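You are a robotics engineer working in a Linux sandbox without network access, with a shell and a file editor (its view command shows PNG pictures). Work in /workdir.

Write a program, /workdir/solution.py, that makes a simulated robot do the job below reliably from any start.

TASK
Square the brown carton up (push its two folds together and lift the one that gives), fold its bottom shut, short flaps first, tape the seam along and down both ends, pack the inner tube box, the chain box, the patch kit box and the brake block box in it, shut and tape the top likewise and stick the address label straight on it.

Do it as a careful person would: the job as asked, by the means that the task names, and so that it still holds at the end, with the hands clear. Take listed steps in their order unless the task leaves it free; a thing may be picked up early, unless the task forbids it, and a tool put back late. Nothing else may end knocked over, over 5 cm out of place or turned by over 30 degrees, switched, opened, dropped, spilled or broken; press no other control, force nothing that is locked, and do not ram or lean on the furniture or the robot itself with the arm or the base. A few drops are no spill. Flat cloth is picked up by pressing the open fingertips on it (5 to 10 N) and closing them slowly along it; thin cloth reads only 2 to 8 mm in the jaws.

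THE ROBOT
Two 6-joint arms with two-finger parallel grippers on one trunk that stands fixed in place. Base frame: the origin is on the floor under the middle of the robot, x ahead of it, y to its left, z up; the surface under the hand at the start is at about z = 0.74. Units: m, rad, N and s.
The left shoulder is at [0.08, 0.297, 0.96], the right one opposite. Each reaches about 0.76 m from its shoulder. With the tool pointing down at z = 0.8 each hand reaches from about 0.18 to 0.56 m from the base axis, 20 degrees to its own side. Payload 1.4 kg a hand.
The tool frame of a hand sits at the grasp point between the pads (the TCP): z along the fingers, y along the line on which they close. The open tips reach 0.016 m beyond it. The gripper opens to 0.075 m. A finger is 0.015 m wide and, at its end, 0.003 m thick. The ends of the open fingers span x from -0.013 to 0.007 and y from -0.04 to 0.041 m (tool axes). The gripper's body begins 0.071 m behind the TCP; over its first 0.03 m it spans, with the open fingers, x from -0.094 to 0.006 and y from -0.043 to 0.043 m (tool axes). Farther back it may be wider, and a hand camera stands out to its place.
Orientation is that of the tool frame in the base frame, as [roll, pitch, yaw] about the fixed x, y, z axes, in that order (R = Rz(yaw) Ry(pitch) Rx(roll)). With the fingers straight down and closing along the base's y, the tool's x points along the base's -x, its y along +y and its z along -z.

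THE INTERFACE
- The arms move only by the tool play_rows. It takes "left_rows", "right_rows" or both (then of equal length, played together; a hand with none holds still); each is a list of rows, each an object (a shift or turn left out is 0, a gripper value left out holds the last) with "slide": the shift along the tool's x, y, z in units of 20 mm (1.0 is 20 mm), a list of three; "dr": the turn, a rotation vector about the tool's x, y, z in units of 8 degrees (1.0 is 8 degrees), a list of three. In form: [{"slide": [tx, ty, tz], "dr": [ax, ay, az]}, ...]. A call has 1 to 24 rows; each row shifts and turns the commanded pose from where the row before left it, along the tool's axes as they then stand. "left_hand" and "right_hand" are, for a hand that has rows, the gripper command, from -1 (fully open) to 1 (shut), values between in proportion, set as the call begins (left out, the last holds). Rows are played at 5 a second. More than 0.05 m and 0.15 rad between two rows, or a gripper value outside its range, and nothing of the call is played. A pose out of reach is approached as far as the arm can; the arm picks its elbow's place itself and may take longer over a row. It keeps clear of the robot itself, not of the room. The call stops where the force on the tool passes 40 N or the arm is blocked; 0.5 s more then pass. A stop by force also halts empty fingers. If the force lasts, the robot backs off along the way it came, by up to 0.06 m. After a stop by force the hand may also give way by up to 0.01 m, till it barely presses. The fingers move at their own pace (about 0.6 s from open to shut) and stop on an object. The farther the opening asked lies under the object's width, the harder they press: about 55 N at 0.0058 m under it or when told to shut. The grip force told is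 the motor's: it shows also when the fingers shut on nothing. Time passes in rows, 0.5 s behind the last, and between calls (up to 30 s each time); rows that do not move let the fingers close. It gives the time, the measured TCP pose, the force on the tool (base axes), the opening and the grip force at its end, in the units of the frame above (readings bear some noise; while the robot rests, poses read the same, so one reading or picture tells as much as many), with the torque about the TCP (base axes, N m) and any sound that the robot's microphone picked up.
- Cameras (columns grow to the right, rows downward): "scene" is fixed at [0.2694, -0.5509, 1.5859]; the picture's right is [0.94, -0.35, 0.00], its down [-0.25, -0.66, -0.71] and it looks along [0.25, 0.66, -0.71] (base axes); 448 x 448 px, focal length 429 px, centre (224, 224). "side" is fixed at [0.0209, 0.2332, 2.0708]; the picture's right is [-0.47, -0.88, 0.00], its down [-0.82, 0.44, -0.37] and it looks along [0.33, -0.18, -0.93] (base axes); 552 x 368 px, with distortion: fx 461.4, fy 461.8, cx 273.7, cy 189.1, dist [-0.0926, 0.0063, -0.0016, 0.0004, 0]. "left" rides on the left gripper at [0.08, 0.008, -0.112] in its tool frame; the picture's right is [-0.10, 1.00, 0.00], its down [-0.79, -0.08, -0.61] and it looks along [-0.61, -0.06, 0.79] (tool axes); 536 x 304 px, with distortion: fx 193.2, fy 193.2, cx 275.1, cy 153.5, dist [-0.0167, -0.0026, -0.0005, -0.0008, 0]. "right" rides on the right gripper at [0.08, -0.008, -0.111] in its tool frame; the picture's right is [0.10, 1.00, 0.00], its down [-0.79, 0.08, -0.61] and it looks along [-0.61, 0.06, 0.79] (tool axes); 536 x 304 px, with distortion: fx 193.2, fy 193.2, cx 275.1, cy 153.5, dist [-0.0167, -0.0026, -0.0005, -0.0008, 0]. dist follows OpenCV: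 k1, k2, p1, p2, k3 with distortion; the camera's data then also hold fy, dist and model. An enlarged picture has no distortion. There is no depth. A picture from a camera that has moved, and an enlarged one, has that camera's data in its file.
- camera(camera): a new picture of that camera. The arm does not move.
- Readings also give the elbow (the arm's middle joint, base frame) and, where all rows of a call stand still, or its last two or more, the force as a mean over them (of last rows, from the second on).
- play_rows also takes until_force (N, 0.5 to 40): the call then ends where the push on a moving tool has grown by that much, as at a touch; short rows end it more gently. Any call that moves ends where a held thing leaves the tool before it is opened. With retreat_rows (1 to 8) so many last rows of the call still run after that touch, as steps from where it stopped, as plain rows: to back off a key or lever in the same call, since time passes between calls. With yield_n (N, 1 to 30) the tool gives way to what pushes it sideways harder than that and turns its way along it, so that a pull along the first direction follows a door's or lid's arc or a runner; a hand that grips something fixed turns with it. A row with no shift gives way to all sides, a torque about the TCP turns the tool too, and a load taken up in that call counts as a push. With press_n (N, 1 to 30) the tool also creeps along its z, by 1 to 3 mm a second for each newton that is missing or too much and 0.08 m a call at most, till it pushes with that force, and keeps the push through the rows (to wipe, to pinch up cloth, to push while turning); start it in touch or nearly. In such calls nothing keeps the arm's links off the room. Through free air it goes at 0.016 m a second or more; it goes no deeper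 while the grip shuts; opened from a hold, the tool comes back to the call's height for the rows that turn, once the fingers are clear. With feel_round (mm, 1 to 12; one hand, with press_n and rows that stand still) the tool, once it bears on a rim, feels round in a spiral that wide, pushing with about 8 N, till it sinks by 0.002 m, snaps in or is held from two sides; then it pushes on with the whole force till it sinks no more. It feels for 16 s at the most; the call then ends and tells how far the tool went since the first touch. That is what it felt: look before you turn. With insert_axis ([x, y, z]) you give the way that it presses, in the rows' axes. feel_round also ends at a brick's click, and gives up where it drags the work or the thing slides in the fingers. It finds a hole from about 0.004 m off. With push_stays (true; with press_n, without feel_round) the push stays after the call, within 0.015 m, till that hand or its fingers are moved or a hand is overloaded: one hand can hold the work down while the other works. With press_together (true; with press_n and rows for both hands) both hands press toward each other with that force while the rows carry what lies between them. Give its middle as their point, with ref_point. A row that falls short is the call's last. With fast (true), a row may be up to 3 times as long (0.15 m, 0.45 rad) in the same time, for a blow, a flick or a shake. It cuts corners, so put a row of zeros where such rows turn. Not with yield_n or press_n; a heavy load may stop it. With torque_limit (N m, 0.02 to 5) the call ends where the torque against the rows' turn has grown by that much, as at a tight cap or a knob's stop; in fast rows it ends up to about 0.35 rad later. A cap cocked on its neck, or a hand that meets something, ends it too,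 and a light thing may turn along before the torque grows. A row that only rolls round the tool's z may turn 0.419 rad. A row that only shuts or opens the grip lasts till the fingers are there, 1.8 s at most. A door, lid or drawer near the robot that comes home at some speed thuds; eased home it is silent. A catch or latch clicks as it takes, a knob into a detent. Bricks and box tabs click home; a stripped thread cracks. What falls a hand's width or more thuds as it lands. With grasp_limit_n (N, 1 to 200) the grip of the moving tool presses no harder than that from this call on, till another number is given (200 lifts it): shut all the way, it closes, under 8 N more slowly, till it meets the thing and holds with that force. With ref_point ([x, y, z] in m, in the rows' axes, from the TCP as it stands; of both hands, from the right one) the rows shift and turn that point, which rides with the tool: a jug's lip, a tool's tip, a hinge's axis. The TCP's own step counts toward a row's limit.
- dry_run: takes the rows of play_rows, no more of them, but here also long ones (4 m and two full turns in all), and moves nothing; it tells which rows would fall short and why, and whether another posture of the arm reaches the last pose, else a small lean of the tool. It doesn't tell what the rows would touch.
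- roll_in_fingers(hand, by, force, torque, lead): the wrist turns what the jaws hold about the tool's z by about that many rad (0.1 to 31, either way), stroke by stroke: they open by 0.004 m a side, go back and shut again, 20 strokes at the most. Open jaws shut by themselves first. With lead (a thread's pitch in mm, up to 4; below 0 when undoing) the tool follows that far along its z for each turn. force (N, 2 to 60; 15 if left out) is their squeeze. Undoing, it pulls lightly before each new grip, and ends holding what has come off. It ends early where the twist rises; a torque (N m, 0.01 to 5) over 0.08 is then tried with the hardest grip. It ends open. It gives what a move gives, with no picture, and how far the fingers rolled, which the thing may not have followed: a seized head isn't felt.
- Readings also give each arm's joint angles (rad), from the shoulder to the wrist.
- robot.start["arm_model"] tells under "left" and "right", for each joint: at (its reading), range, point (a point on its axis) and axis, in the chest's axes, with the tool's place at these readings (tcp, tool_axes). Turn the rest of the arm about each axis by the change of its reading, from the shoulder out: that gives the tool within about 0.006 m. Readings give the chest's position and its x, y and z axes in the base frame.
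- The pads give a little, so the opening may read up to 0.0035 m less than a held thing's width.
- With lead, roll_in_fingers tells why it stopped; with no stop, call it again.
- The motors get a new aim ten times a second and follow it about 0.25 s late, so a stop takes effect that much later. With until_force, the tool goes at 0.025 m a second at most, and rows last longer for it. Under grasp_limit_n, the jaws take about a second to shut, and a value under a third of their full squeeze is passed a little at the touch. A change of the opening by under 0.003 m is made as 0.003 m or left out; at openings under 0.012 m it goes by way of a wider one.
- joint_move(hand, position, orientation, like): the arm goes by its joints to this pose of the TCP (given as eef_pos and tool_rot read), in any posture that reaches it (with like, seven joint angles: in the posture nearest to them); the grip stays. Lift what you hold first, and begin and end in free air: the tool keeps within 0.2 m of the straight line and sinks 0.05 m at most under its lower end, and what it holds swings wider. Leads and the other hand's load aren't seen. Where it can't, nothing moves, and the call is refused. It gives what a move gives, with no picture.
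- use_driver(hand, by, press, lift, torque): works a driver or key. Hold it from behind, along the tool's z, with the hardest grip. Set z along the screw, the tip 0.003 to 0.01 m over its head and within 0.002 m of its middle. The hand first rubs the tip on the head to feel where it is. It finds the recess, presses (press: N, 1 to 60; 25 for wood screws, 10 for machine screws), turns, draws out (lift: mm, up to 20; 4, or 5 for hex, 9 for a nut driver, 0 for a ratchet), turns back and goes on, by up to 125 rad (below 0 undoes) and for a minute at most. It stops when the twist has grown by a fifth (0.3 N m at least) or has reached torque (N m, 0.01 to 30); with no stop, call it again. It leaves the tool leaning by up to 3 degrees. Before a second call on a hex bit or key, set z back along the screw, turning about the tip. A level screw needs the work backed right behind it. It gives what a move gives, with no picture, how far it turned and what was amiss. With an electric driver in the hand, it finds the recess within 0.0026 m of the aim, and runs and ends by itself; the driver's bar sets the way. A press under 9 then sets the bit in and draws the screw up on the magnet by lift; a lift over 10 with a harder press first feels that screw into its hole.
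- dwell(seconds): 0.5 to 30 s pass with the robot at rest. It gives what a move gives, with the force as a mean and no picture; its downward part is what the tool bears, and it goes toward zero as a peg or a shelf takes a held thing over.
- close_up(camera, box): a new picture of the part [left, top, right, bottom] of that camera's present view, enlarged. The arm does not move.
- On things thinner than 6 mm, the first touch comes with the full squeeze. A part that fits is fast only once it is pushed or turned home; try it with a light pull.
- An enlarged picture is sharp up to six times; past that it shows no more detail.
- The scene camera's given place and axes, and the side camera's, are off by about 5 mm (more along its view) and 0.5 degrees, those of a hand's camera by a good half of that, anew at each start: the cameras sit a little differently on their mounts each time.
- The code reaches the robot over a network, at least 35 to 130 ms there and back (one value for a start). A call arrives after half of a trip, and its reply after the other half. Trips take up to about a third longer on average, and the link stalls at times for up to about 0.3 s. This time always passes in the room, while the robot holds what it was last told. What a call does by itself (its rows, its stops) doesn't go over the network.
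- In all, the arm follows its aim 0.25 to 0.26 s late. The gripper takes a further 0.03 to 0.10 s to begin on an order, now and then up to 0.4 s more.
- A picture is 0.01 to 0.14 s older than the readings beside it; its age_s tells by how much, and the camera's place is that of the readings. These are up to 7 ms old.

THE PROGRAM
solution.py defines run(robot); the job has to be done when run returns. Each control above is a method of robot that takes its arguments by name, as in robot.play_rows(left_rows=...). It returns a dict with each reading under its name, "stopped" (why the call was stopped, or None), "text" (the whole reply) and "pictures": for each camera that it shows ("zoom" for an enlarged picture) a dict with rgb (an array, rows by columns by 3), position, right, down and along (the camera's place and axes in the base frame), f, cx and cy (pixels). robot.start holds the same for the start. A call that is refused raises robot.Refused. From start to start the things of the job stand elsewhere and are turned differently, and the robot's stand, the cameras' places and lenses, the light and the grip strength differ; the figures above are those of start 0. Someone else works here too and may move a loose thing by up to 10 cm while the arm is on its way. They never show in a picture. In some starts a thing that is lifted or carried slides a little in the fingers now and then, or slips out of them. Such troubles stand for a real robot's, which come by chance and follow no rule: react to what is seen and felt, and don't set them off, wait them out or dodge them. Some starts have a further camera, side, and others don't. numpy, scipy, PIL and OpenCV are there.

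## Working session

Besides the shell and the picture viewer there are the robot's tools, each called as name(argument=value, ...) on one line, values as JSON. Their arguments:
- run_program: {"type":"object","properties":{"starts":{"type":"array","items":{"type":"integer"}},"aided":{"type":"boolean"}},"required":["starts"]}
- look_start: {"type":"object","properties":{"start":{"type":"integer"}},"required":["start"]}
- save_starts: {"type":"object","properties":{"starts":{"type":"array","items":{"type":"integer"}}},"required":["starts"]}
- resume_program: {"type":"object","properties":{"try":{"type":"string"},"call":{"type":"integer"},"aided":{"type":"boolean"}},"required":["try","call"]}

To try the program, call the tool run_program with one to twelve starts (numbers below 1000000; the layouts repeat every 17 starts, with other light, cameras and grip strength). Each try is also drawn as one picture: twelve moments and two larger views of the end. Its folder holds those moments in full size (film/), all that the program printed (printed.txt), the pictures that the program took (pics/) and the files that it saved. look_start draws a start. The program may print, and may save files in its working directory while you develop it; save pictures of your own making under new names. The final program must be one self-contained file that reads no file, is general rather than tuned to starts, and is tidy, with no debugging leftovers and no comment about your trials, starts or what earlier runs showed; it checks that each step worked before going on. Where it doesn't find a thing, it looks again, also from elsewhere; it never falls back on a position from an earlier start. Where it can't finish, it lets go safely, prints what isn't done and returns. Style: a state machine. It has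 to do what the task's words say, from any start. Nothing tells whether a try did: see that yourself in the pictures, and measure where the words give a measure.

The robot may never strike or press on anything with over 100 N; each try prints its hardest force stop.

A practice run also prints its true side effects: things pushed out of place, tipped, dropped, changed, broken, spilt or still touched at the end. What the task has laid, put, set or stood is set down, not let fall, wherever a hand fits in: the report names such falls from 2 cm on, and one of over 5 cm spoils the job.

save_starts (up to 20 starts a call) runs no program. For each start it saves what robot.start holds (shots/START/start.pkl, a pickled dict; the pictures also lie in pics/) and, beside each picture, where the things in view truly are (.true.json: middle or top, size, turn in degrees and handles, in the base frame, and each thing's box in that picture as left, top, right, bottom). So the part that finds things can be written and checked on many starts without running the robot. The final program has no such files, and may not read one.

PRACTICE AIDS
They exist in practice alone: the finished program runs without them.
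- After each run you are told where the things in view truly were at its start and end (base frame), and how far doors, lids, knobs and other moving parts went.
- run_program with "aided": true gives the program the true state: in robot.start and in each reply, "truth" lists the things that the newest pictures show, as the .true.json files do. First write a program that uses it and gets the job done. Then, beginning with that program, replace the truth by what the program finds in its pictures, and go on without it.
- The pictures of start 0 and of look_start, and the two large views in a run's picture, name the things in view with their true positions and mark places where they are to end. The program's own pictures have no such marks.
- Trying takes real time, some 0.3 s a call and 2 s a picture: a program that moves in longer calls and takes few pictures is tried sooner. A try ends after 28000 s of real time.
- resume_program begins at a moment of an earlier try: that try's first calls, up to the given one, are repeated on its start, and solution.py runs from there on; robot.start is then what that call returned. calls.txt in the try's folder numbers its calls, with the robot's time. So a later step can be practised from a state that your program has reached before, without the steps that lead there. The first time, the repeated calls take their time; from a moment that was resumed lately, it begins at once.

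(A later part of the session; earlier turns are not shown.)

```bash
cd /workdir; sed -n 298,443p src/60_steps.py
```

```text
        hands.move(on_folds((2, 0, -0.001), (2, 3), (2, 19)), step=0.006)
        hands.move(on_folds((14, 19)), step=0.004)
        pushed = slid_along(carton, backs[left])
        if self.eyes.find('carton', opened(pushed, 14), tilted(opened(pushed, 2), 5), opened(pushed, 2)).corner < 7:
            hands.move(on_folds((2, 19), (2, 0, 0.01, 0.012), (2, 0, 0.012, 0.03)), step=0.008)
            self.eyes.find('carton', opened(pushed, 2))
            return False
        hands.move(on_folds(*[(angle, max(3, 190 / angle)) for angle in np.linspace(14, 90, 9)]), step=0.008)
        hands.move(on_folds(*[(angle, 1) for angle in range(80, 20, -10)], (27, 0, 0.03, 0.004)), step=0.012)
        return self.eyes.find('carton', opened(pushed, 27)).corner > 12

    def open_up(self):
        """Open the flat carton at its folds, which have to be met to a millimetre or two."""
        for _ in range(3):
            if not self.slide_flat():
                break
        if not any(self.squeeze_folds() for _ in range(2)):
            raise Trouble('neither fold gives')
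        return self.square_up

    def square_up(self):
        """Take the opened carton well past square, for it springs back by some fifty degrees."""
        hands, world, left, right, square = self.hands, self.world, self.left, self.right, None

        def plan(carton):
            nonlocal square
            ways, square = best_of([squaring_plan(world, hands.arms, carton)], 'reach the folds')
            return ways

        if squaring_plan(world, hands.arms, world.carton)[1] >= 4 * TIGHT:
            self.slide_flat()
            return self.step_due()
        stopping, pushing = self.approach('carton', plan, 0)
        hands.grip(right, ASTRIDE)
        self.intended = [square]
        hands.move({left: stopping[:10], right: pushing[:10]}, step=0.008)
        hands.move({left: stopping[10:]}, step=0.015)
        hands.move({right: pushing[10:13]}, step=0.008)
        hands.move({right: pushing[13:]}, step=0.006)
        if self.eyes.find('carton', square, opened(square, 50)).corner < 68:
            raise Trouble('the carton does not stay square')
        return self.stand_up

    # ---- turning the carton

    def carry(self, goal, tip=0):
        """Squeeze the carton between the fingertips, tip it about its long axis, and set it down at a goal."""
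        hands, world = self.hands, self.world

        def plan(carton):
            return {arm: best_of([squeeze_plan(world, arm, tipping(carton, goal, tip))], 'turn the carton')
                    for arm in hands.arms}

        paths = dict(zip(hands.arms, self.approach('carton', plan, 0)))
        self.intended = [tipping(world.carton, goal, tip)[-1].resting()]
        hands.move({arm: path[:3] for arm, path in paths.items()}, step=0.005)
        hands.move({arm: path[3:-3] for arm, path in paths.items()}, step=0.01)
        hands.move({arm: path[-3:] for arm, path in paths.items()}, step=0.006)
        return self.eyes.find('carton', *self.intended, world.carton.toward(goal, 1))

    def places(self, carton):
        """Poses on the table that have room for this carton, each with a cost for lying far from the best."""
        course = 86 + carton.course() - carton.squared().course()
        poses = [carton.at(vec(x, y), course + more) for x, y, more in
                 zip(*grid(np.arange(0.32, 0.5, 0.02), np.arange(-0.14, -0.03, 0.02), (-4, 0, 4)))]
        return [(pose, 40 * norm(pose.centre[:2] - WORK_SPOT) + 0.15 * abs(pose.course() - course))
                for pose in poses if self.world.has_room_for(pose, 0.02)]

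    def work_place(self, carton, cost_of_getting):
        """The best of the places to which this carton can be got and where the next work can be done on it."""
        def rate(pose):
            cost = cost_of_getting(pose)
            return pose, cost * (cost > TIGHT) if cost < UNFIT and self.workable(pose) else UNFIT

        return best_of([search(self.places(carton), rate, 0)], 'work on the carton')

    def lay_on_side(self):
        """Tip the standing carton onto a wall, where it can then be stood on its other end."""
        world, arms, carton = self.world, self.hands.arms, self.world.carton

        def rate(option):
            pose, tip = option
            return option, (carrying_cost(world, arms, carton, pose, tip)
                            + carrying_cost(world, arms, pose, pose.tipped(tip), tip))

        options = [((pose, tip), cost) for tip in (90, -90) for pose, cost in self.places(carton.tipped(tip))]
        if self.carry(*best_of([search(options, rate, 6)], 'turn the carton')).upper_end():
            raise Trouble('the carton did not lie down')
        return self.stand_up

    def stand_up(self):
        """Stand the carton with the right end up, at a place where the next work can be done on it."""
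        world, carton, tip = self.world, self.world.carton, tip_for(self.world.carton, self.end_in_work())
        goal = self.work_place(carton.tipped(tip), lambda pose: carrying_cost(world, self.hands.arms, carton, pose, tip))
        if self.carry(goal, tip).upper_end() != self.end_in_work():
            raise Trouble('the carton does not stand as it should')
        return self.step_due()

    def true_up(self):
        """Take the standing tube by its short flaps, and draw it square and to a place where it can be shut."""
        hands, world = self.hands, self.world
        goal = self.work_place(world.carton.squared(), lambda pose: truing_plan(world, hands.arms, world.carton, pose)[1])
        paths = dict(zip(hands.arms, self.approach('carton', lambda carton: best_of(
            [truing_plan(world, hands.arms, carton, goal)], 'square the carton'), 0.034)))
        hands.move({arm: path[:2] for arm, path in paths.items()}, step=0.012)
        if min(hands.grip(arm, 0) for arm in paths) < 0.0012:
            raise Trouble('the jaws missed a flap')
        self.intended = [goal]
        hands.move({arm: path[2:-1] for arm, path in paths.items()}, step=0.008)
        hands.move({}, grip=dict.fromkeys(paths, 0.025), rest=3)
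        hands.move({arm: path[-1] for arm, path in paths.items()})
        self.eyes.find('carton', goal)
        return self.step_due()

    # ---- shutting an end

    def fold_short_flaps(self):
        """Fold both short flaps in at once, then let the left jaws hold both down."""
        hands, world, left, right = self.hands, self.world, self.left, self.right
        side, end = world.carton.left_side(), world.carton.upper_end()

        def plan(carton):
            if not self.workable(carton, UNFIT):
                raise Trouble('the carton cannot be shut where it stands')
            self.first = min(LONG_SIDES, key=lambda first: shutting_cost(world, left, right, carton, first))
            spanning = swept(left, span_plan(world, left, carton.squared(), self.first)[0][-1:], OPEN)
            return {left: best_of([short_flap_plan(world, left, carton, side, 0.062)], 'fold a flap'),
                    right: best_of([short_flap_plan(world, right, carton, 2 - side, 0.052, spanning)], 'fold a flap')}

        left_way, right_way = self.approach('carton', plan, 0)
        hands.move({left: left_way, right: right_way}, step=0.008)
        hands.move({left: left_way[-3:3:-1]})
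        carton = self.eyes.find('carton', world.carton.squared().bent([side], 60).bent([2 - side], 102))
        span = best_of([span_plan(world, left, carton, self.first)], 'hold the short flaps')
        hands.travel(left, span[0], world.everything(), OPEN)
        hands.settle(left)
        hands.move({left: span}, step=0.008)
        hands.move({right: shifted(right.aim, 0.03 * UP - 0.07 * right.aim.axes[:, 2])})
        carton = self.eyes.find('carton', carton.bent(SHORT_SIDES, 95))
        if min(carton.flaps[k, end] for k in SHORT_SIDES) < 80:
            raise Trouble('a short flap sprang up')
        return self.fold_long_flaps

    def pinch(self, arm, plan):
        """Take a long flap between the jaws; give the aims that bend it and draw off it."""
        others = self.hands.spheres_of_other(arm)
```

```bash
cd /workdir; cat src/55_eyes.py
```

```text
# ---------------------------------------------------------------- finding things

def alone(block):
    return [block]


def gun_reds(gun):
    """The gun's handle, and its hub as a twelve-sided disc."""
    hub = [Block(ROLL + 0.025 * UP, turn(UP, angle), vec(0.0345, 0.0092, 0.0002)) for angle in range(0, 180, 30)]
    return [moved(part, ORIGIN, gun) for part in hub + [Block(HANDLE, LEVEL, HANDLE_HALF - vec(0.002, 0.0005, 0.001))]]


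def box_look(**colours):
    return Look(alone, evidence(white=0, plaster=0, dark=0, **colours), printed=True)


LOOKS = {'carton': Look(Carton.blocks, evidence(card=1, tape=1, dark=0, white=0, red=0, orange=0, yellow=0, green=0, blue=0), True),
         'gun': Look(gun_reds, evidence(red=1, dark=0, white=0, tape=0, orange=0)),
         'sign': Look(alone, evidence(white=1, dark=0, plaster=0, card=0, tape=0)),
         'feeder': Look(alone, evidence(dark=1, white=0)),
         'label': Look(alone, evidence(white=1, plaster=0, dark=-0.5)),
         'table': Look(alone, evidence(**{**dict.fromkeys(PALETTE, 0), 'wood': 1, 'plaster': -1, 'white': -1})),
         'inner tube box': box_look(blue=1),
         'chain box': box_look(yellow=1, tape=0, card=-0.3),
         'patch kit box': box_look(green=1),
         'brake block box': box_look(orange=1, tape=0.8, red=0, card=0)}

# How freely a thing shifts (m) and turns (degrees) in a fit, and how far it is sought.
ON_TABLE = vec(0.02, 0.02, 0, 0, 0, 8)
GUN_IN_HAND, BOX_IN_HAND = vec(0.005, 0.002, 0.005, 1, 5, 2), vec(0.004, 0.002, 0.004, 0.5, 1, 0.5)
NEARBY, TUMBLED, ANYWHERE = vec(0.13, 0.13, 50), vec(0.13, 0.13, 180), vec(0.33, 0.65, 180)
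WORKSPACE = vec(0.42, -0.05, TABLE)
TAPE_GAIN = 0.12    # how much warmer in colour tape is than card, at least
HALVES = {'feeder': FEEDER_HALF, 'gun': GUN_HALF, **{name: slot.half for name, slot in SLOTS.items()}}


class Sighting(namedtuple('Sighting', 'thing support doubt')):
    """A pose of a thing, and how much of the pictures speaks for it and against it, in whole views of it."""

    def worth(self):
        return self.support - 2 * self.doubt

    def trusted(self):
        return self.support > 0.25 and self.doubt < 0.6 * self.support


def nudged(thing, x):
    """A thing shifted and turned by six numbers; for the carton, nine more bend its corner and its flaps."""
    centre, axes = thing.centre + x[:3], rotation(x[3:6] * DEG) @ thing.axes
    if isinstance(thing, Block):
        return thing._replace(centre=centre, axes=axes)
    corner, *bends = np.r_[x[6:], np.zeros(9)]
    carton = thing.changed(centre, axes, thing.corner + corner)
    return (carton if carton.upper_end() else carton.resting()).changed(
        flaps={key: min(angle + bend, 90 if key[0] in LONG_SIDES else 130) for (key, angle), bend in zip(thing.flaps.items(), bends)})


def scan(look, guess, pictures, reach):
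    """The pose, within a reach of the guess, that puts most of a thing on pixels of its colour."""
    random = np.random.default_rng(0)
    blocks = look.parts(guess)
    areas = vec(*[np.sort(block.half)[1:].prod() for block in blocks])
    points = np.array([blocks[i].centre - guess.centre + blocks[i].axes @ (blocks[i].half * np.sin(random.uniform(-1.3, 1.3, 3)))
                       for i in random.choice(len(blocks), 90, p=areas / areas.sum())])
    moves = random.uniform(-1, 1, (6000, 3)) * reach
    for strictness, step in ((0, 1), (0.5, 0.6), (1, 0.3), (2, 0.15), (2, 0)):
        places = guess.centre + moves[:, None] * vec(1, 1, 0) + points @ turn(UP, -moves[:, 2])
        seen = (picture.evidence_at(places) for picture in pictures)
        votes = sum(np.where(part > 0, part, strictness * part).sum(1) for part in seen)
        moves = np.repeat(moves[np.argsort(-votes)[:30]], 40, 0)
        moves += random.normal(0, step, moves.shape) * np.minimum(reach, (0.012, 0.012, 15))
    return nudged(guess, vec(*moves[0, :2], 0, 0, 0, moves[0, 2]))


def appraise(look, thing, pictures, point):
    votes = sum(picture.agreement(look.parts(thing), point) for picture in pictures)
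    return Sighting(thing, *votes / max(4 * np.sort(block.half)[1:].prod() for block in look.parts(thing)))


def locate(look, guesses, pictures, others, spread, reach):
    """The best sighting of a thing in some pictures: near one of the guesses, or else within reach of them."""
    def refined(guess):
        reaches = (0.022, 0.012, 0.007, 0.004) if look.creased else (0.012, 0.008, 0.005, 0.003)
        x = fit(lambda x: look.parts(nudged(guess, x)), spread, pictures, reaches, look.creased)
        return appraise(look, nudged(guess, x), pictures, guesses[0].centre)

    for picture in pictures:
        picture.attend(look, others)
    near = max(map(refined, guesses), key=Sighting.worth)
    if near.support > 0.5 and near.doubt < 0.02 * near.support:
        return near
    return max([near] + [refined(scan(look, guess, pictures, reach)) for guess in guesses], key=Sighting.worth)


def flat_carton_in(pictures):
    flat = Carton(WORKSPACE, axes_from(AHEAD, LEFT), 2).resting()
    return locate(LOOKS['carton'], [flat], pictures, TRUNK, ON_TABLE, vec(0.25, 0.35, 60)).thing


def play_of(carton):
    """How far the carton's pose, corner and flaps are likely to be from what is expected."""
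    if carton.corner < 45:
        return np.r_[ON_TABLE, 6, np.full(8, 0.5)]
    covered = {end: min(carton.flaps[side, end] for side in LONG_SIDES) > 80 for end in (TOP, BOTTOM)}
    return np.r_[ON_TABLE, 1 if max(carton.flaps.values()) > 80 else 6,
                 [0 if covered[end] and side in SHORT_SIDES else 12 if end == carton.upper_end() else 4
                  for side, end in carton.flaps]]


def slid(hold, x):
    return hold._replace(point=hold.point + hold.axes @ x[:3], axes=hold.axes @ rotation(x[3:] * DEG))


def pose_held(arm, hold, thing):
    return moved(ORIGIN._replace(half=thing.half), Block(*hold[:3]), Block(*arm.measured(hold.at)[:3]))


class Eyes:
    """Takes the pictures, and keeps the world up to date with them."""

    def __init__(self, hands, world):
        self.hands, self.world = hands, world
        data = hands.robot.start['pictures']
        self.cameras = {None: Camera('scene', data['scene']), **{arm: Camera(arm.name, data[arm.name], arm) for arm in hands.arms}}
        self.first = {arm: Picture(camera, data[camera.name], hands) for arm, camera in self.cameras.items()}
        self.learn_tints(self.first.values())
        self.surveyed = False

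    def learn_tints(self, pictures):
        for camera in self.cameras.values():
            camera.tint = tint_of(np.vstack([picture.colours[::4, ::4].reshape(-1, 3)
                                             for picture in pictures if picture.camera is camera]))
        for picture in pictures:
            picture.shares = None

    def shoot(self, arm=None):
        camera = self.cameras[arm]
        return Picture(camera, self.hands.robot.camera(camera=camera.name)['pictures'][camera.name], self.hands)

    def close_up(self, point, radius):
        """An enlarged picture by the scene camera of what lies round a point."""
        whole = self.first[None]
        pixel, depth = whole.project(point)
        half = min(radius * whole.focal[0] / depth, whole.size.min() / 2)
        pixel = np.clip(pixel, half, whole.size - half)
        reply = self.hands.robot.close_up(camera='scene', box=np.r_[pixel - half, pixel + half].astype(int).tolist())
        return Picture(self.cameras[None], reply['pictures']['zoom'], self.hands)

    def viewpoints(self, arm, point, blocks, count, direction=-UP):
        """Aims from which a hand's camera looks at a point, as unlike each other as can be."""
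        lens = self.cameras[arm].mount
        index, across, distance = grid(np.arange(len(ATTITUDES)), (-0.45, 0, 0.45), (0.25, 0.33))
        sight = unit(np.outer(across, AHEAD) + vec(0, -0.3, 1)) @ lens.axes.T
        aims = Aim(point, ATTITUDES[index], lens.centre + distance[:, None] * sight)
        aims = pick(aims, dot(aims.axes, sight[:, None]) @ unit(direction) > 0.72)
        blocks = [block._replace(margin=block.margin + 0.01) for block in blocks]
        q, cost = posture_costs(arm, Stage(aims, blocks, 0, self.hands.spheres_of_other(arm)))
        cost += np.maximum(0.27 - arm.chain(q).position[:, 0], 0) * 50
        q, chosen = q[cost < min(cost.min() + 0.5, TIGHT)], [arm.solve(arm.aim)]
        for _ in range(min(count, len(q))):
            chosen.append(q[np.argmax(np.min([norm((q - other) * LEVERS) for other in chosen], 0))])
        for i in range(1, len(chosen)):
            chosen[i:] = sorted(chosen[i:], key=lambda other: np.abs(other - chosen[i - 1]).max())
        return [arm.aim_of(q) for q in chosen[1:]]

    def calibrate(self, carton, pictures):
        """Find how the arms and cameras are off, from pictures of a carton that lay still; give its pose."""
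        def model(x):
            for arm, part in zip(self.hands.arms, x[6:24].reshape(2, 9)):
                taught = arm.joints(vec(0.35, 0.2 * arm.side, 0.85), DOWN)
                arm.offset, arm.shift = part[:6], part[6:] + arm.chain(taught).position - arm.chain(taught + part[:6]).position
            for camera, part in zip(self.cameras.values(), x[24:].reshape(3, 6)):
                camera.error = part
            for picture in pictures:
                picture.place()
            return nudged(carton, x[:6]).blocks()

        arm_spread = np.r_[vec(0.8, 0.6, 0.7, 3, 2, 3) * DEG, 0.004, 0.004, 0.004]
        scene_spread, hand_spread = np.r_[0.006, 0.006, 0.01, [0.5 * DEG] * 3], np.r_[0.003, 0.003, 0.006, [0.3 * DEG] * 3]
        spread = np.r_[ON_TABLE, arm_spread, arm_spread, scene_spread, hand_spread, hand_spread]
        x = fit(model, spread, pictures, (0.06, 0.045, 0.03, 0.02, 0.012, 0.007, 0.004, 0.003), False)
        model(x)
        for arm in self.hands.arms:
            arm.aim = arm.aim_of(arm.true_joints(arm.wanted - arm.trim))
        return nudged(carton, x[:6])

    def survey(self):
        """Look at the flat carton from many sides, to learn both where things are and how the arms are off."""
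        pictures = list(self.first.values())
        for arm in self.hands.arms:
            self.hands.travel(arm, arm.raised(), [block for block in UNSEEN if clearance(*arm.spheres(arm.read), [block]) > 0])
        self.take_in(pictures + self.look_round((2 * flat_carton_in(pictures).centre + WORKSPACE) / 3, UNSEEN, 8))

    def take_in(self, pictures):
        """Calibrate, and find everything; twice over, since things hide each other."""
        things = self.world.things
        self.learn_tints(pictures)
        things['carton'] = self.calibrate(flat_carton_in(pictures), pictures)
        self.find_table(pictures)
        sign = Block(vec(self.world.table_edge + 0.52, things['carton'].centre[1], TABLE + 0.131), turn(LEFT, 35), SIGN_HALF)
        things['sign'] = self.sight('sign', [sign], pictures, vec(0.07, 0.2, 20)).thing
        for name, half in HALVES.items():
            things[name] = self.sight(name, [Block(WORKSPACE + half[2] * UP, LEVEL, half)], pictures, ANYWHERE).thing
        for name in ('carton', *HALVES):
            self.seek(name, [things[name]], pictures)
        feeder = things['feeder'].centre
        label = self.seek('label', [Block(vec(*feeder[:2], LABEL_HEIGHT), LEVEL, LABEL_HALF)], pictures, vec(0.05, 0.05, 180))
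        if (feeder - label.centre) @ label.axes[:, 0] < 0:
            things['label'] = label._replace(axes=turn(UP, 180) @ label.axes)
        self.surveyed = True

    def find_table(self, pictures):
        """Find the table's front edge, and the walls and shelves at its ends, in a map of where wood shows."""
        xs, ys = np.arange(-0.1, 1.2, 0.005), np.arange(-1.1, 0.9, 0.005)
        points = np.stack(np.broadcast_arrays(xs[:, None], ys, TABLE), -1)
        for picture in pictures:
            picture.attend(LOOKS['table'], self.world.carton.blocks() + TRUNK)
        seen = np.array([picture.evidence_at(points) for picture in pictures])
        wood = seen.sum(0) / (np.abs(seen).sum(0) + 1)
        sums = cv2.matchTemplate(np.float32(wood), np.ones(np.rint(TABLE_SIZE / 0.005).astype(int), np.float32), cv2.TM_CCORR)
        front, right = np.unravel_index(sums.argmax(), sums.shape)
        self.world.table_edge = xs[front]
        self.world.walls = [Block(vec(0, ys[right] + beyond, 1), LEVEL, vec(1.5, 0.1, 1), margin)
                            for beyond, margin in ((-0.1, 0), (TABLE_SIZE[1] + 0.1, 0.04))]

    def look_round(self, point, blocks, count):
        """Pictures of what lies round a point, from several places by each hand that is free; it ends raised."""
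        hands, pictures = self.hands, []
        hands.travel(hands.right, hands.right.raised(), blocks)
        for arm in [arm for arm in hands.arms if not arm.aim.force.any()]:
            for i, aim in enumerate(self.viewpoints(arm, point, blocks, count)):
                hands.travel(arm, aim, blocks, rest=1)
                pictures += [self.shoot(arm)] + [self.close_up(point, 0.3) for _ in range(i % 4 == 0)]
            hands.travel(arm, arm.raised(), blocks)
        return pictures + [self.shoot()]

    def glance(self, point, radius):
        """Pictures of what lies round a point, by the cameras that have it in view from where they are."""
        pictures = [self.close_up(point, radius)]
        for arm in self.hands.arms:
            lens = moved(self.cameras[arm].mount, ORIGIN, Block(*arm.measured()[:3]))
            x, y, z = (point - lens.centre) @ lens.axes
            if max(abs(x) - 1.4 * z, abs(y) - 0.8 * z) < radius / 3:
                pictures.append(self.shoot(arm))
        return pictures

    def sight(self, name, guesses, pictures, reach=NEARBY):
        look, spread = LOOKS[name], play_of(guesses[0]) if name == 'carton' else ON_TABLE
        sighting = locate(look, guesses, pictures, self.world.all_but(name, *['carton'] * (name == 'label')), spread, reach)
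        if name == 'carton' and sighting.thing.is_shut(58):
            # Tape and print pass for the edge of a raised flap, so only the outline can tell that a flap is up.
            shut = appraise(look, sighting.thing.bent(range(4), 90), pictures, guesses[0].centre)
            if shut.worth() > sighting.worth() - 0.02 * len(pictures):
                return shut
        return sighting

    def find(self, name, *expected):
        """Find a thing where it is expected or was last seen, or near there, without moving."""
        guesses = expected or [self.world.things[name]]
        sighting = self.sight(name, guesses, self.glance(guesses[0].centre, 0.28 if name in ('carton', 'gun') else 0.17))
        if not sighting.trusted():
            raise Trouble(f'the {name} is not to be seen')
        self.world.things[name] = sighting.thing
        return sighting.thing

    def find_held(self, arm, name, hold, thing):
        """A hold as the pictures show it: the thing may have shifted and turned between the pads."""
        def parts(guess):
            return LOOKS[name].parts(pose_held(arm, guess, thing))

        def refined(guess):
            found = slid(guess, fit(lambda x: parts(slid(guess, x)), spread, pictures, (0.012, 0.008, 0.005, 0.003), False))
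            return Sighting(found, *sum(picture.agreement(parts(found), centre) for picture in pictures))

        spread, angles = (GUN_IN_HAND, (0, -26, -13, 13, 26)) if name == 'gun' else (BOX_IN_HAND, (0,))
        centre = pose_held(arm, hold, thing).centre
        pictures = self.glance(centre, 2 * thing.half[0])
        for picture in pictures:
            picture.attend(LOOKS[name], self.world.all_but())
        near, *turned = (refined(slid(hold, vec(0, 0, 0, 0, angle, 0))) for angle in angles)
        return max([near._replace(support=1.05 * near.support)] + turned, key=Sighting.worth).thing

    def tape_gains(self, picture):
        """By how much the seam and the middles of the end walls are warmer in colour than the card beside them."""
        lid = self.world.carton.lid()
        spots = [vec(along, 0, 0.002) for along in (-0.08, 0, 0.08)] + [vec(side * 0.115, 0, -0.025) for side in (-1, 1)]
        points = lid.centre + (np.array(spots)[:, None] + np.outer((-0.05, -0.006, 0.006, 0.05), LEFT)) @ lid.axes.T
        facing = dot(unit(picture.pose.centre - points), (np.array([UP, UP, UP, -AHEAD, AHEAD]) @ lid.axes.T)[:, None])
        picture.attend(LOOKS['carton'], self.world.clutter())
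        pixels, depth = picture.project(points)
        warmth = np.where(picture.shows(pixels, depth) & (facing > 0.25), picture.sample(picture.colours[..., 0], pixels), np.nan)
        return np.nan_to_num(warmth[:, 1:3].min(1) - np.fmax(warmth[:, 0], warmth[:, 3]))

    def tape_shows(self):
        """Whether tape is to be seen all along the seam and on both end walls; the hands look where need be."""
        hands, carton, blocks = self.hands, self.world.carton, self.world.everything()
        shows = self.tape_gains(self.close_up(carton.centre, 0.2)) > TAPE_GAIN
        for arm in hands.arms:
            out = arm.side * carton.along()
            for aim in self.viewpoints(arm, carton.centre + LENGTH / 2 * out, blocks, 3, -out - 0.7 * UP):
                if not shows.all():
                    hands.travel(arm, aim, blocks, rest=1)
                    shows |= self.tape_gains(self.shoot(arm)) > TAPE_GAIN
            hands.travel(arm, arm.raised(), blocks)
        return shows.all()

    def seek(self, name, guesses, pictures, reach=NEARBY):
        """Find a thing in these pictures; failing that, look from above where it was, then all over the table."""
        sighting = self.sight(name, guesses, pictures, reach)
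        for point in (guesses[0].centre, WORKSPACE + 0.3 * LEFT, WORKSPACE - 0.3 * LEFT):
            if not sighting.trusted():
                pictures = self.look_round(point, self.world.everything(), 2)
                sighting = self.sight(name, [nudged(guess, np.r_[(point - guess.centre)[:2], np.zeros(4)]) for guess in guesses],
                                      pictures, reach + vec(0.12, 0.12, 0))
        if not sighting.trusted():
            raise Trouble(f'the {name} is nowhere to be found')
        self.world.things[name] = sighting.thing
        return sighting.thing
```

```bash
cd /workdir; cat src/50_vision.py src/20_things.py
```

```text
# ---------------------------------------------------------------- pictures

# Colours as (warmth, greenness, lightness); the first two count from the card's, the last from the table's.
PALETTE = {'card': (0, 0, 0.1), 'wood': (-0.23, -0.02, 0), 'plaster': (-0.35, -0.04, 0.25),
           'white': (-0.42, -0.05, 0.7), 'dark': (-0.42, -0.05, -0.6), 'blue': (-1.05, -0.09, -0.1),
           'green': (-0.45, 0.33, 0), 'yellow': (0.5, 0.32, 0), 'red': (0.4, -0.37, 0),
           'tape': (0.42, 0.06, 0), 'orange': (0.72, -0.03, 0.1)}

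Look = namedtuple('Look', 'parts evidence creased printed', defaults=(False, False))
Look.__doc__ = "How a thing shows: its blocks at a pose, and how much each colour speaks for it."
Edges = namedtuple('Edges', 'index pixels across')


def evidence(**weights):
    return vec(*[weights.get(name, -1) for name in PALETTE])


def colours_of(rgb):
    red, green, blue = np.moveaxis(np.log(cv2.GaussianBlur(np.float32(rgb), (0, 0), 0.7) + 8), -1, 0)
    return np.stack([red - blue, green - (red + blue) / 2, (red + green + blue) / 3], -1)


def tint_of(colours):
    """The colour of card to a camera, from where the peaks of card, wood and grey things lie."""
    warmth = max(np.arange(0.3, 0.68, 0.01), key=lambda card: sum(
        np.sum(np.abs(colours[:, 0] - card - PALETTE[name][0]) < 0.03) ** 0.5 for name in ('card', 'wood', 'dark')))
    return np.median(colours[np.abs(colours[:, 0] - warmth) < 0.05], 0) * vec(1, 1, 0)


def depths(origin, rays, blocks):
    """How far along each ray the first of the blocks lies."""
    nearest, rays = np.full(len(rays), np.inf), np.float32(rays.T)
    for block in blocks:
        slope = 1 / (np.float32(block.axes.T) @ rays + 1e-12)
        middle, half = np.float32((block.centre - origin) @ block.axes)[:, None], np.float32(block.half)[:, None]
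        enter, leave = (middle * slope - half * np.abs(slope)).max(0), (middle * slope + half * np.abs(slope)).min(0)
        nearest = np.where((enter > 0) & (enter < leave), np.minimum(enter, nearest), nearest)
    return nearest


@lru_cache(maxsize=None)
def edge_pattern(half):
    """Points on the longer edges of a block, each followed by the direction of its edge."""
    rows, spacing = [], np.clip(max(half) / 8, 0.006, 0.03)
    for axis in np.flatnonzero(np.array(half) > 0.004):
        count = int(np.ceil(2 * half[axis] / spacing))
        points = np.stack(grid((2 * np.arange(count) + 1) / count - 1, (-1, 1), (-1, 1)), -1)
        rows += [[*point, *LEVEL[axis]] for point in np.roll(points, axis, 1) * half]
    return np.array(rows)


def edges_of(blocks):
    patterns = [(block, edge_pattern(tuple(block.half))) for block in blocks]
    return (np.vstack([block.centre + pattern[:, :3] @ block.axes.T for block, pattern in patterns]),
            np.vstack([pattern[:, 3:] @ block.axes.T for block, pattern in patterns]))


def pose_in(data):
    return Block(vec(*data['position']), axes_from(vec(*data['along']), vec(*data['right'])), ZERO)


class Camera:
    """The scene camera, or the one on an arm's hand."""

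    def __init__(self, name, data, arm=None):
        self.name, self.arm = name, arm
        self.mount = arm and moved(pose_in(data), Block(*arm.chain(arm.read)[:2], ZERO), ORIGIN)
        self.error = np.zeros(6)    # shift and turn on its mount
        self.tint = None


class Picture:
    """A picture, where it was taken from, and what of it the arms hide."""

    STRIDE = 4

    def __init__(self, camera, data, hands):
        self.camera, arm = camera, camera.arm
        self.focal, self.middle = vec(data['f'], data.get('fy', data['f'])), vec(data['cx'], data['cy']) - 0.5
        lens = np.r_[np.c_[np.diag(self.focal), self.middle], [UP]]
        self.colours = colours_of(cv2.undistort(data['rgb'], lens, np.array(data.get('dist', np.zeros(5)))))
        self.size = vec(*self.colours.shape[1::-1])
        self.given = pose_in(data)
        self.reading = arm and arm.joints(*moved(ORIGIN, camera.mount, self.given)[:2])
        self.place()
        self.lattice = np.stack(grid(*(np.arange(0, size, self.STRIDE) for size in self.size)), -1)
        self.arms = self.arm_depths(hands)
        self.shares = self.image = self.outline = self.cover = None

    def place(self):
        """Work out the camera's true pose from the present calibration."""
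        camera, pose = self.camera, self.given
        if camera.arm:
            pose = moved(camera.mount, ORIGIN, Block(*camera.arm.aim_of(camera.arm.true_joints(self.reading))[:3]))
        self.pose = moved(Block(camera.error[:3], rotation(camera.error[3:]), ZERO), ORIGIN, pose)

    def project(self, points):
        local = (points - self.pose.centre) @ self.pose.axes
        return self.middle + self.focal * local[..., :2] / np.maximum(local[..., 2:], 1e-3), local[..., 2]

    def rays(self, pixels):
        return ((pixels - self.middle) / self.focal) @ self.pose.axes[:, :2].T + self.pose.axes[:, 2]

    def depths(self, pixels, blocks):
        return depths(self.pose.centre, self.rays(pixels), blocks)

    def arm_depths(self, hands):
        rays, nearest = self.rays(self.lattice), np.full(len(self.lattice), 9.0)
        length = norm(rays)
        for arm in hands.arms:
            centres, radii = arm.spheres(arm.true_joints(arm.read), hands.width(arm))
            for centre, radius in zip(centres - self.pose.centre, radii + 0.005):
                along = rays @ centre / length
                inside = radius ** 2 - centre @ centre + along ** 2
                enter = (along - np.sqrt(np.abs(inside))) / length
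                nearest = np.where((inside > 0) & (enter > 0.02), np.minimum(enter, nearest), nearest)
        return nearest

    def attend(self, look, others):
        """Get ready to look for a thing that these other blocks may hide."""
        if self.shares is None:
            colours = self.colours - np.float32(self.camera.tint)
            colours[..., 2] -= np.median(np.r_[colours[np.abs(colours[..., 0] + 0.17) < 0.13][::7, 2], 4.6])
            colours = np.moveaxis(colours, -1, 0)
            gaps = np.stack([sum((weight * (part - value)) ** 2 for part, value, weight in zip(colours, colour, (1, 1.5, 0.2)))
                             for colour in PALETTE.values()])
            self.shares = (gaps + 1e-4) ** -2
            self.shares /= self.shares.sum(0)
        self.image = np.tensordot(np.float32(look.evidence), self.shares, 1)
        self.outline = self.image + 0.6 * look.printed * self.shares[list(PALETTE).index('white')]
        self.cover = np.minimum(self.arms, self.depths(self.lattice, others))

    def shows(self, pixels, depth):
        cell = np.clip(np.rint(pixels / self.STRIDE), 0, (self.size - 1) // self.STRIDE).astype(int)
        cover = self.cover.reshape(int(np.ceil(self.size[0] / self.STRIDE)), -1)[cell[..., 0], cell[..., 1]]
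        return (depth > 0.02) & (depth < cover) & np.all((pixels > 1) & (pixels < self.size - 2), -1)

    @staticmethod
    def sample(image, pixels):
        return cv2.remap(image, np.float32(pixels), None, cv2.INTER_LINEAR, borderMode=cv2.BORDER_REPLICATE)

    def evidence_at(self, points):
        pixels, depth = self.project(points)
        return self.sample(self.image, pixels) * self.shows(pixels, depth)

    def agreement(self, blocks, point):
        """The areas within the blocks' outline that speak for and against them, as if they lay at this point."""
        votes = self.image[::self.STRIDE, ::self.STRIDE].T.ravel()[self.depths(self.lattice, blocks) < self.cover]
        depth = max(self.project(point)[1], 0.6 * norm(point - self.pose.centre))
        return vec(votes[votes > 0].sum(), -votes[votes < 0].sum()) * (self.STRIDE * depth / self.focal[0]) ** 2

    def match(self, blocks, reach, creased):
        """Find the blocks' edges in the picture, within a reach (in metres) of where they should be."""
        points, ways = edges_of(blocks)
        pixels, depth = self.project(points)
        index = np.flatnonzero(self.shows(pixels, depth) & (depth < self.depths(pixels, blocks) + 0.002))
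        pixels, depth = pixels[index], depth[index]
        along = unit(self.project(points[index] + 1e-3 * ways[index])[0] - pixels + 1e-9)
        across = along[:, ::-1] * vec(1, -1)
        if not len(index):
            return Edges(index, pixels, across)
        before, behind = (np.isfinite(self.depths(pixels + side * across, blocks)) for side in (-1, 1))
        outward, radius = before * 1.0 - behind, np.maximum(reach * self.focal[0] / depth, 3.5)
        places = np.linspace(-1.4, 1.4, 43)
        lines = pixels[:, None] + (radius[:, None] * places)[..., None] * across[:, None]
        offsets = places[:, None] - places[6:-6]
        kernel = -offsets * np.exp(-(offsets / 0.22) ** 2)
        kernel /= np.abs(kernel).sum(0) / 2

        def steps(image):
            return np.mean([self.sample(image, lines + side * along[:, None]) for side in (-1.5, 0, 1.5)], 0) @ kernel

        light = np.tanh(np.abs(steps(self.colours[..., 2])) / 0.25)
        strength = np.maximum(outward[:, None] * steps(self.outline), 0) * (0.6 + light)
        strength += light * (outward == 0)[:, None] * (creased and reach < 0.013)
        best = np.argmax(strength * (1 - 0.4 * places[6:-6] ** 2), 1)
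        near = strength ** 4 * (np.abs(np.arange(31) - best[:, None]) <= 2) + 1e-12
        found = (strength[np.arange(len(best)), best] > 0.3) & (best > 0) & (best < 30)
        pixels = pixels + (radius * (near @ places[6:-6]) / near.sum(1))[:, None] * across
        return Edges(index[found], pixels[found], (across * depth[:, None] / self.focal[0])[found])


def fit(model, spread, pictures, reaches, creased):
    """The parameters at which the edges of a model's blocks lie on those in the pictures.

    The spread tells how far each parameter is likely to be from zero.
    """
    x, moves = np.zeros(np.count_nonzero(spread)), np.diag(spread)[spread > 0]

    def misses(x):
        points = edges_of(model(x @ moves))[0]
        return np.concatenate([dot(picture.project(points[edges.index])[0] - edges.pixels, edges.across)
                               for picture, edges in zip(pictures, found)])

    for reach in reaches:
        blocks = model(x @ moves)
        found = [picture.match(blocks, reach, creased) for picture in pictures]
        miss, step = misses(x), 0 * x
        slopes = np.array([(misses(x + 0.01 * way) - miss) / 0.01 for way in np.eye(len(x))])
        for scale in reach * vec(1, 0.5, 0.25, 0.25, 0.25):
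            weight = 0.25 / (scale ** 2 + (miss + step @ slopes) ** 2)
            step = np.linalg.solve(slopes * weight @ slopes.T + np.eye(len(x)), -slopes * weight @ miss - x)
        x = x + step
    return x @ moves


# ---------------------------------------------------------------- the things on the table

Block = namedtuple('Block', 'centre axes half margin', defaults=(0.0,))

BOARD = 0.0035                  # thickness of the card
LENGTH, WIDTH = 0.22, 0.16      # of the carton, inside
FLAP = 0.0795
SHORT_SIDES, LONG_SIDES = (0, 2), (1, 3)
TOP, BOTTOM = 1, -1


class Carton:
    """Four walls hinged into a tube, with a flap at both ends of each.

    Its x axis runs along the long walls and its z axis from bottom to top. The sides are
    numbered round z from the short wall at +x. The corner angle is 0 when flat, 90 when square.
    """

    def __init__(self, centre, axes, corner, flaps=None):
        self.centre, self.axes, self.corner = centre, axes, corner
        self.flaps = dict(flaps or {(side, end): 0.0 for side in range(4) for end in (TOP, BOTTOM)})

    def changed(self, centre=None, axes=None, corner=None, flaps=()):
        return Carton(self.centre if centre is None else centre, self.axes if axes is None else axes,
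                      self.corner if corner is None else corner, {**self.flaps, **dict(flaps)})

    def wall(self, side):
        """A wall as a block whose x axis points outward and whose z axis points to the top."""
        slant = heading(180 - self.corner)
        if side in SHORT_SIDES:
            middle, out, half = LENGTH / 2 * AHEAD, np.cross(slant, UP), vec(BOARD / 2, WIDTH / 2, 0.047)
        else:
            middle, out, half = WIDTH / 2 * slant, LEFT, vec(BOARD / 2, LENGTH / 2, 0.0507)
        sign = 1 if side < 2 else -1
        return Block(self.centre + sign * self.axes @ (middle + BOARD / 2 * out),
                     self.axes @ axes_from(UP, sign * out), half)

    def hinge(self, side, end):
        wall = self.wall(side)
        return wall.centre + end * wall.half[2] * wall.axes[:, 2]

    def flap(self, side, end, angle=None):
        """A flap as a block whose x axis points out of its outer face and whose z axis to its free edge."""
        wall = self.wall(side)
        axes = axes_from(end * wall.axes[:, 2], wall.axes[:, 0])
        axes = axes @ turn(LEFT, -(self.flaps[side, end] if angle is None else angle))
        return Block(self.hinge(side, end) + FLAP / 2 * axes[:, 2], axes,
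                     vec(BOARD / 2, wall.half[1] - 0.002, FLAP / 2))

    def blocks(self):
        return [self.wall(side) for side in range(4)] + [self.flap(*key) for key in self.flaps]

    def corners(self):
        return np.vstack([corners_of(block) for block in self.blocks()])

    def resting(self, gap=0.0):
        """The same carton with its lowest point this far over the table."""
        return self.changed(self.centre + (TABLE + gap - self.corners()[:, 2].min()) * UP)

    def at(self, place, course):
        """The same carton slid to a place on the table and turned so that it runs along this bearing."""
        return self.changed(vec(*place[:2], self.centre[2]), turn(UP, course - self.course()) @ self.axes)

    def tipped(self, angle):
        return self.changed(axes=turn(self.along(), angle) @ self.axes).resting()

    def toward(self, goal, part):
        return self.at(self.centre + (goal.centre - self.centre) * part,
                       self.course() + wrap(goal.course() - self.course()) * part)

    def bent(self, sides, angle):
        """The same carton with these of its upper flaps at another angle."""
        return self.changed(flaps={(side, self.upper_end()): angle for side in sides})

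    def squared(self):
        """The standing carton once its short flaps have pushed it square; both pairs of walls give alike."""
        return self.changed(axes=self.axes @ turn(UP, (90 - self.corner) / 2), corner=90) if self.upper_end() else self

    def course(self):
        return bearing(self.along()) % 360

    def left_side(self):
        """The short side that is nearer to the left arm."""
        return 0 if self.axes[:, 0] @ heading(110) > 0 else 2

    def side_of(self, arm):
        """The short side that is nearer to an arm."""
        return self.left_side() if arm.side > 0 else 2 - self.left_side()

    def along(self):
        """The direction of the long walls, toward the left arm."""
        return unit(self.axes[:, 0] * vec(1, 1, 0)) * (1 - self.left_side())

    def upper_end(self):
        """TOP or BOTTOM, or 0 while the carton lies on a wall."""
        return int(round(self.axes[2, 2]))

    def is_shut(self, angle=80):
        """Whether the carton stands with both upper long flaps bent in by more than this."""
        return self.upper_end() and min(self.flaps[side, self.upper_end()] for side in LONG_SIDES) > angle

    def lid(self):
        """The outer face of the upper end once that is shut, with x along the seam."""
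        return Block(self.centre + (0.0507 + BOARD / 2) * UP, axes_from(UP, self.along()),
                     vec(LENGTH / 2 + BOARD, WIDTH / 2 + BOARD, 0))

    def floor(self):
        """The inside of the shut bottom of the upright carton, with x along the seam."""
        return Block(vec(*self.centre[:2], TABLE + 2 * BOARD), self.lid().axes, vec(LENGTH / 2, WIDTH / 2, 0))

    def holds(self, box):
        floor = self.floor()
        return self.upper_end() == TOP and np.all(np.abs((box.centre - floor.centre) @ floor.axes)[:2] < floor.half[:2])


def corners_of(block):
    return block.centre + (np.stack(grid(*[(-1, 1)] * 3), -1) * block.half) @ block.axes.T


def moved(thing, old, new):
    """A block that has gone along with something as that went from its old pose to its new one."""
    change = new.axes @ old.axes.T
    return thing._replace(centre=new.centre + change @ (thing.centre - old.centre), axes=change @ thing.axes)


def apart(a, b):
    """About how far the edges of a thing lie apart in two of its poses."""
    return norm(a.centre - b.centre) + 0.1 * norm(rotation_vector(a.axes.T @ b.axes))


# The tape gun's frame: x from the handle toward the roller, z along the roller.
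GUN_HALF = vec(0.1535, 0.0625, 0.029)
GUN_WEIGHT = 2.2
ROLL, ROLL_RADIUS = vec(0.037, 0.01, 0), 0.053
ROLLER, ROLLER_RADIUS = vec(0.1415, -0.0495, 0), 0.012
HANDLE, HANDLE_HALF = vec(-0.088, -0.017, 0), vec(0.064, 0.011, 0.014)
GUN_SPHERES = np.array([[*(ROLL + 0.028 * heading(angle)), 0.027] for angle in range(0, 360, 60)]
                       + [[-0.135, -0.017, 0, 0.02], [-0.1, -0.017, 0, 0.02], [0.11, -0.03, 0, 0.024]])

# The boxes, as they are to lie in the frame of the carton's floor: two stacks of two.
SLOTS = {'inner tube box': Block(vec(-0.053, 0, 0.021), np.eye(3), vec(0.055, 0.026, 0.021)),
         'chain box': Block(vec(0.062, 0, 0.015), np.eye(3), vec(0.044, 0.027, 0.015)),
         'patch kit box': Block(vec(-0.06, 0, 0.054), np.eye(3), vec(0.034, 0.02, 0.012)),
         'brake block box': Block(vec(0.059, 0, 0.045), np.eye(3), vec(0.03, 0.021, 0.015))}
BOX_WEIGHTS = dict(zip(SLOTS, (1.3, 2.5, 0.3, 0.5)))

# The label's frame: x along its long side, from the end that stands out of the feeder.
LABEL_HALF, LABEL_HEIGHT = vec(0.057, 0.038, 0.0002), TABLE + 0.075
LABEL_SPHERES = np.array([[x, y, z, 0.022] for x, z in ((-0.02, 0), (0.015, -0.04)) for y in (-0.02, 0.02)])
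FEEDER_HALF, SIGN_HALF = vec(0.059, 0.06, 0.036), vec(0.002, 0.21, 0.16)

LEVEL = np.eye(3)
ORIGIN = Block(ZERO, LEVEL, ZERO)
TABLE_SIZE = vec(0.65, 1.2)
TABLE_TOP = Block(vec(0.7, 0, TABLE - 0.1), LEVEL, vec(0.7, 1, 0.1), 0.003)
TRUNK = [Block(vec(0.02, 0, 0.825), LEVEL, vec(0.137, 0.45, 0.027), 0.015),
         Block(vec(0.02, 0, 0.875), LEVEL, vec(0.1, 0.37, 0.03), 0.015),
         Block(vec(-0.05, 0, 1.2), LEVEL, vec(0.027, 0.027, 0.5), 0.02)]
# Where things may stand before anything has been looked at: on the table, at its back and at its ends.
UNSEEN = TRUNK + [TABLE_TOP._replace(margin=0.1), Block(vec(0.8, 0, TABLE), LEVEL, vec(0.22, 1, 0.23)),
                  Block(vec(0.7, 0.49, 1), LEVEL, vec(0.5, 0.1, 1)), Block(vec(0.7, -0.65, 1), LEVEL, vec(0.5, 0.1, 1))]


def gun_blocks(gun):
    parts = [Block(ROLL, turn(UP, angle), vec(0.05, 0.029, 0.029), 0.003) for angle in (0, 60, 120)]
    parts += [Block(vec(0.11, -0.028, 0), turn(UP, -30), vec(0.052, 0.018, 0.029), 0.003),
              Block(HANDLE, LEVEL, HANDLE_HALF, 0.002)]
    return [moved(part, ORIGIN, gun) for part in parts]


def load_of(name, thing):
    """Spheres that fill a carried thing, its weight, and its point of balance."""
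    if name == 'gun':
        return GUN_SPHERES, GUN_WEIGHT, ROLL
    if name == 'label':
        return LABEL_SPHERES, 0, ZERO
    return np.c_[corners_of(ORIGIN._replace(half=thing.half - 0.008)), np.full(8, 0.012)], BOX_WEIGHTS[name], ZERO


def blocks_of(name, thing):
    if name == 'carton':
        return thing.blocks()
    return gun_blocks(thing) if name == 'gun' else [thing._replace(margin=0.01 if name == 'sign' else 0.004)]


class World:
    """Where the things on the table were last seen, by name; what is held, packed or stuck on is left out."""

    def __init__(self):
        self.things = {}
        self.walls = []
        self.table_edge = None

    @property
    def carton(self):
        return self.things['carton']

    def all_but(self, *names):
        """The obstacles on and round the table, without these things."""
        return TRUNK + self.walls + [block for name, thing in self.things.items() if name not in names
                                     for block in blocks_of(name, thing)]

    def clutter(self):
        return self.all_but('carton')

    def around(self):
        return [TABLE_TOP] + self.clutter()

    def everything(self):
        return [TABLE_TOP] + self.all_but()

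    def has_room_for(self, carton, gap=0.012):
        """Whether the carton would stand firmly on the table and clear of everything else."""
        lattice = np.stack(grid((0,), np.linspace(-1, 1, 9), np.linspace(-1, 1, 4)), -1)
        points = np.vstack([block.centre + (lattice * block.half) @ block.axes.T for block in carton.blocks()])
        return carton.centre[0] > self.table_edge + 0.075 and clearance(points, 0, self.clutter()) > gap
```

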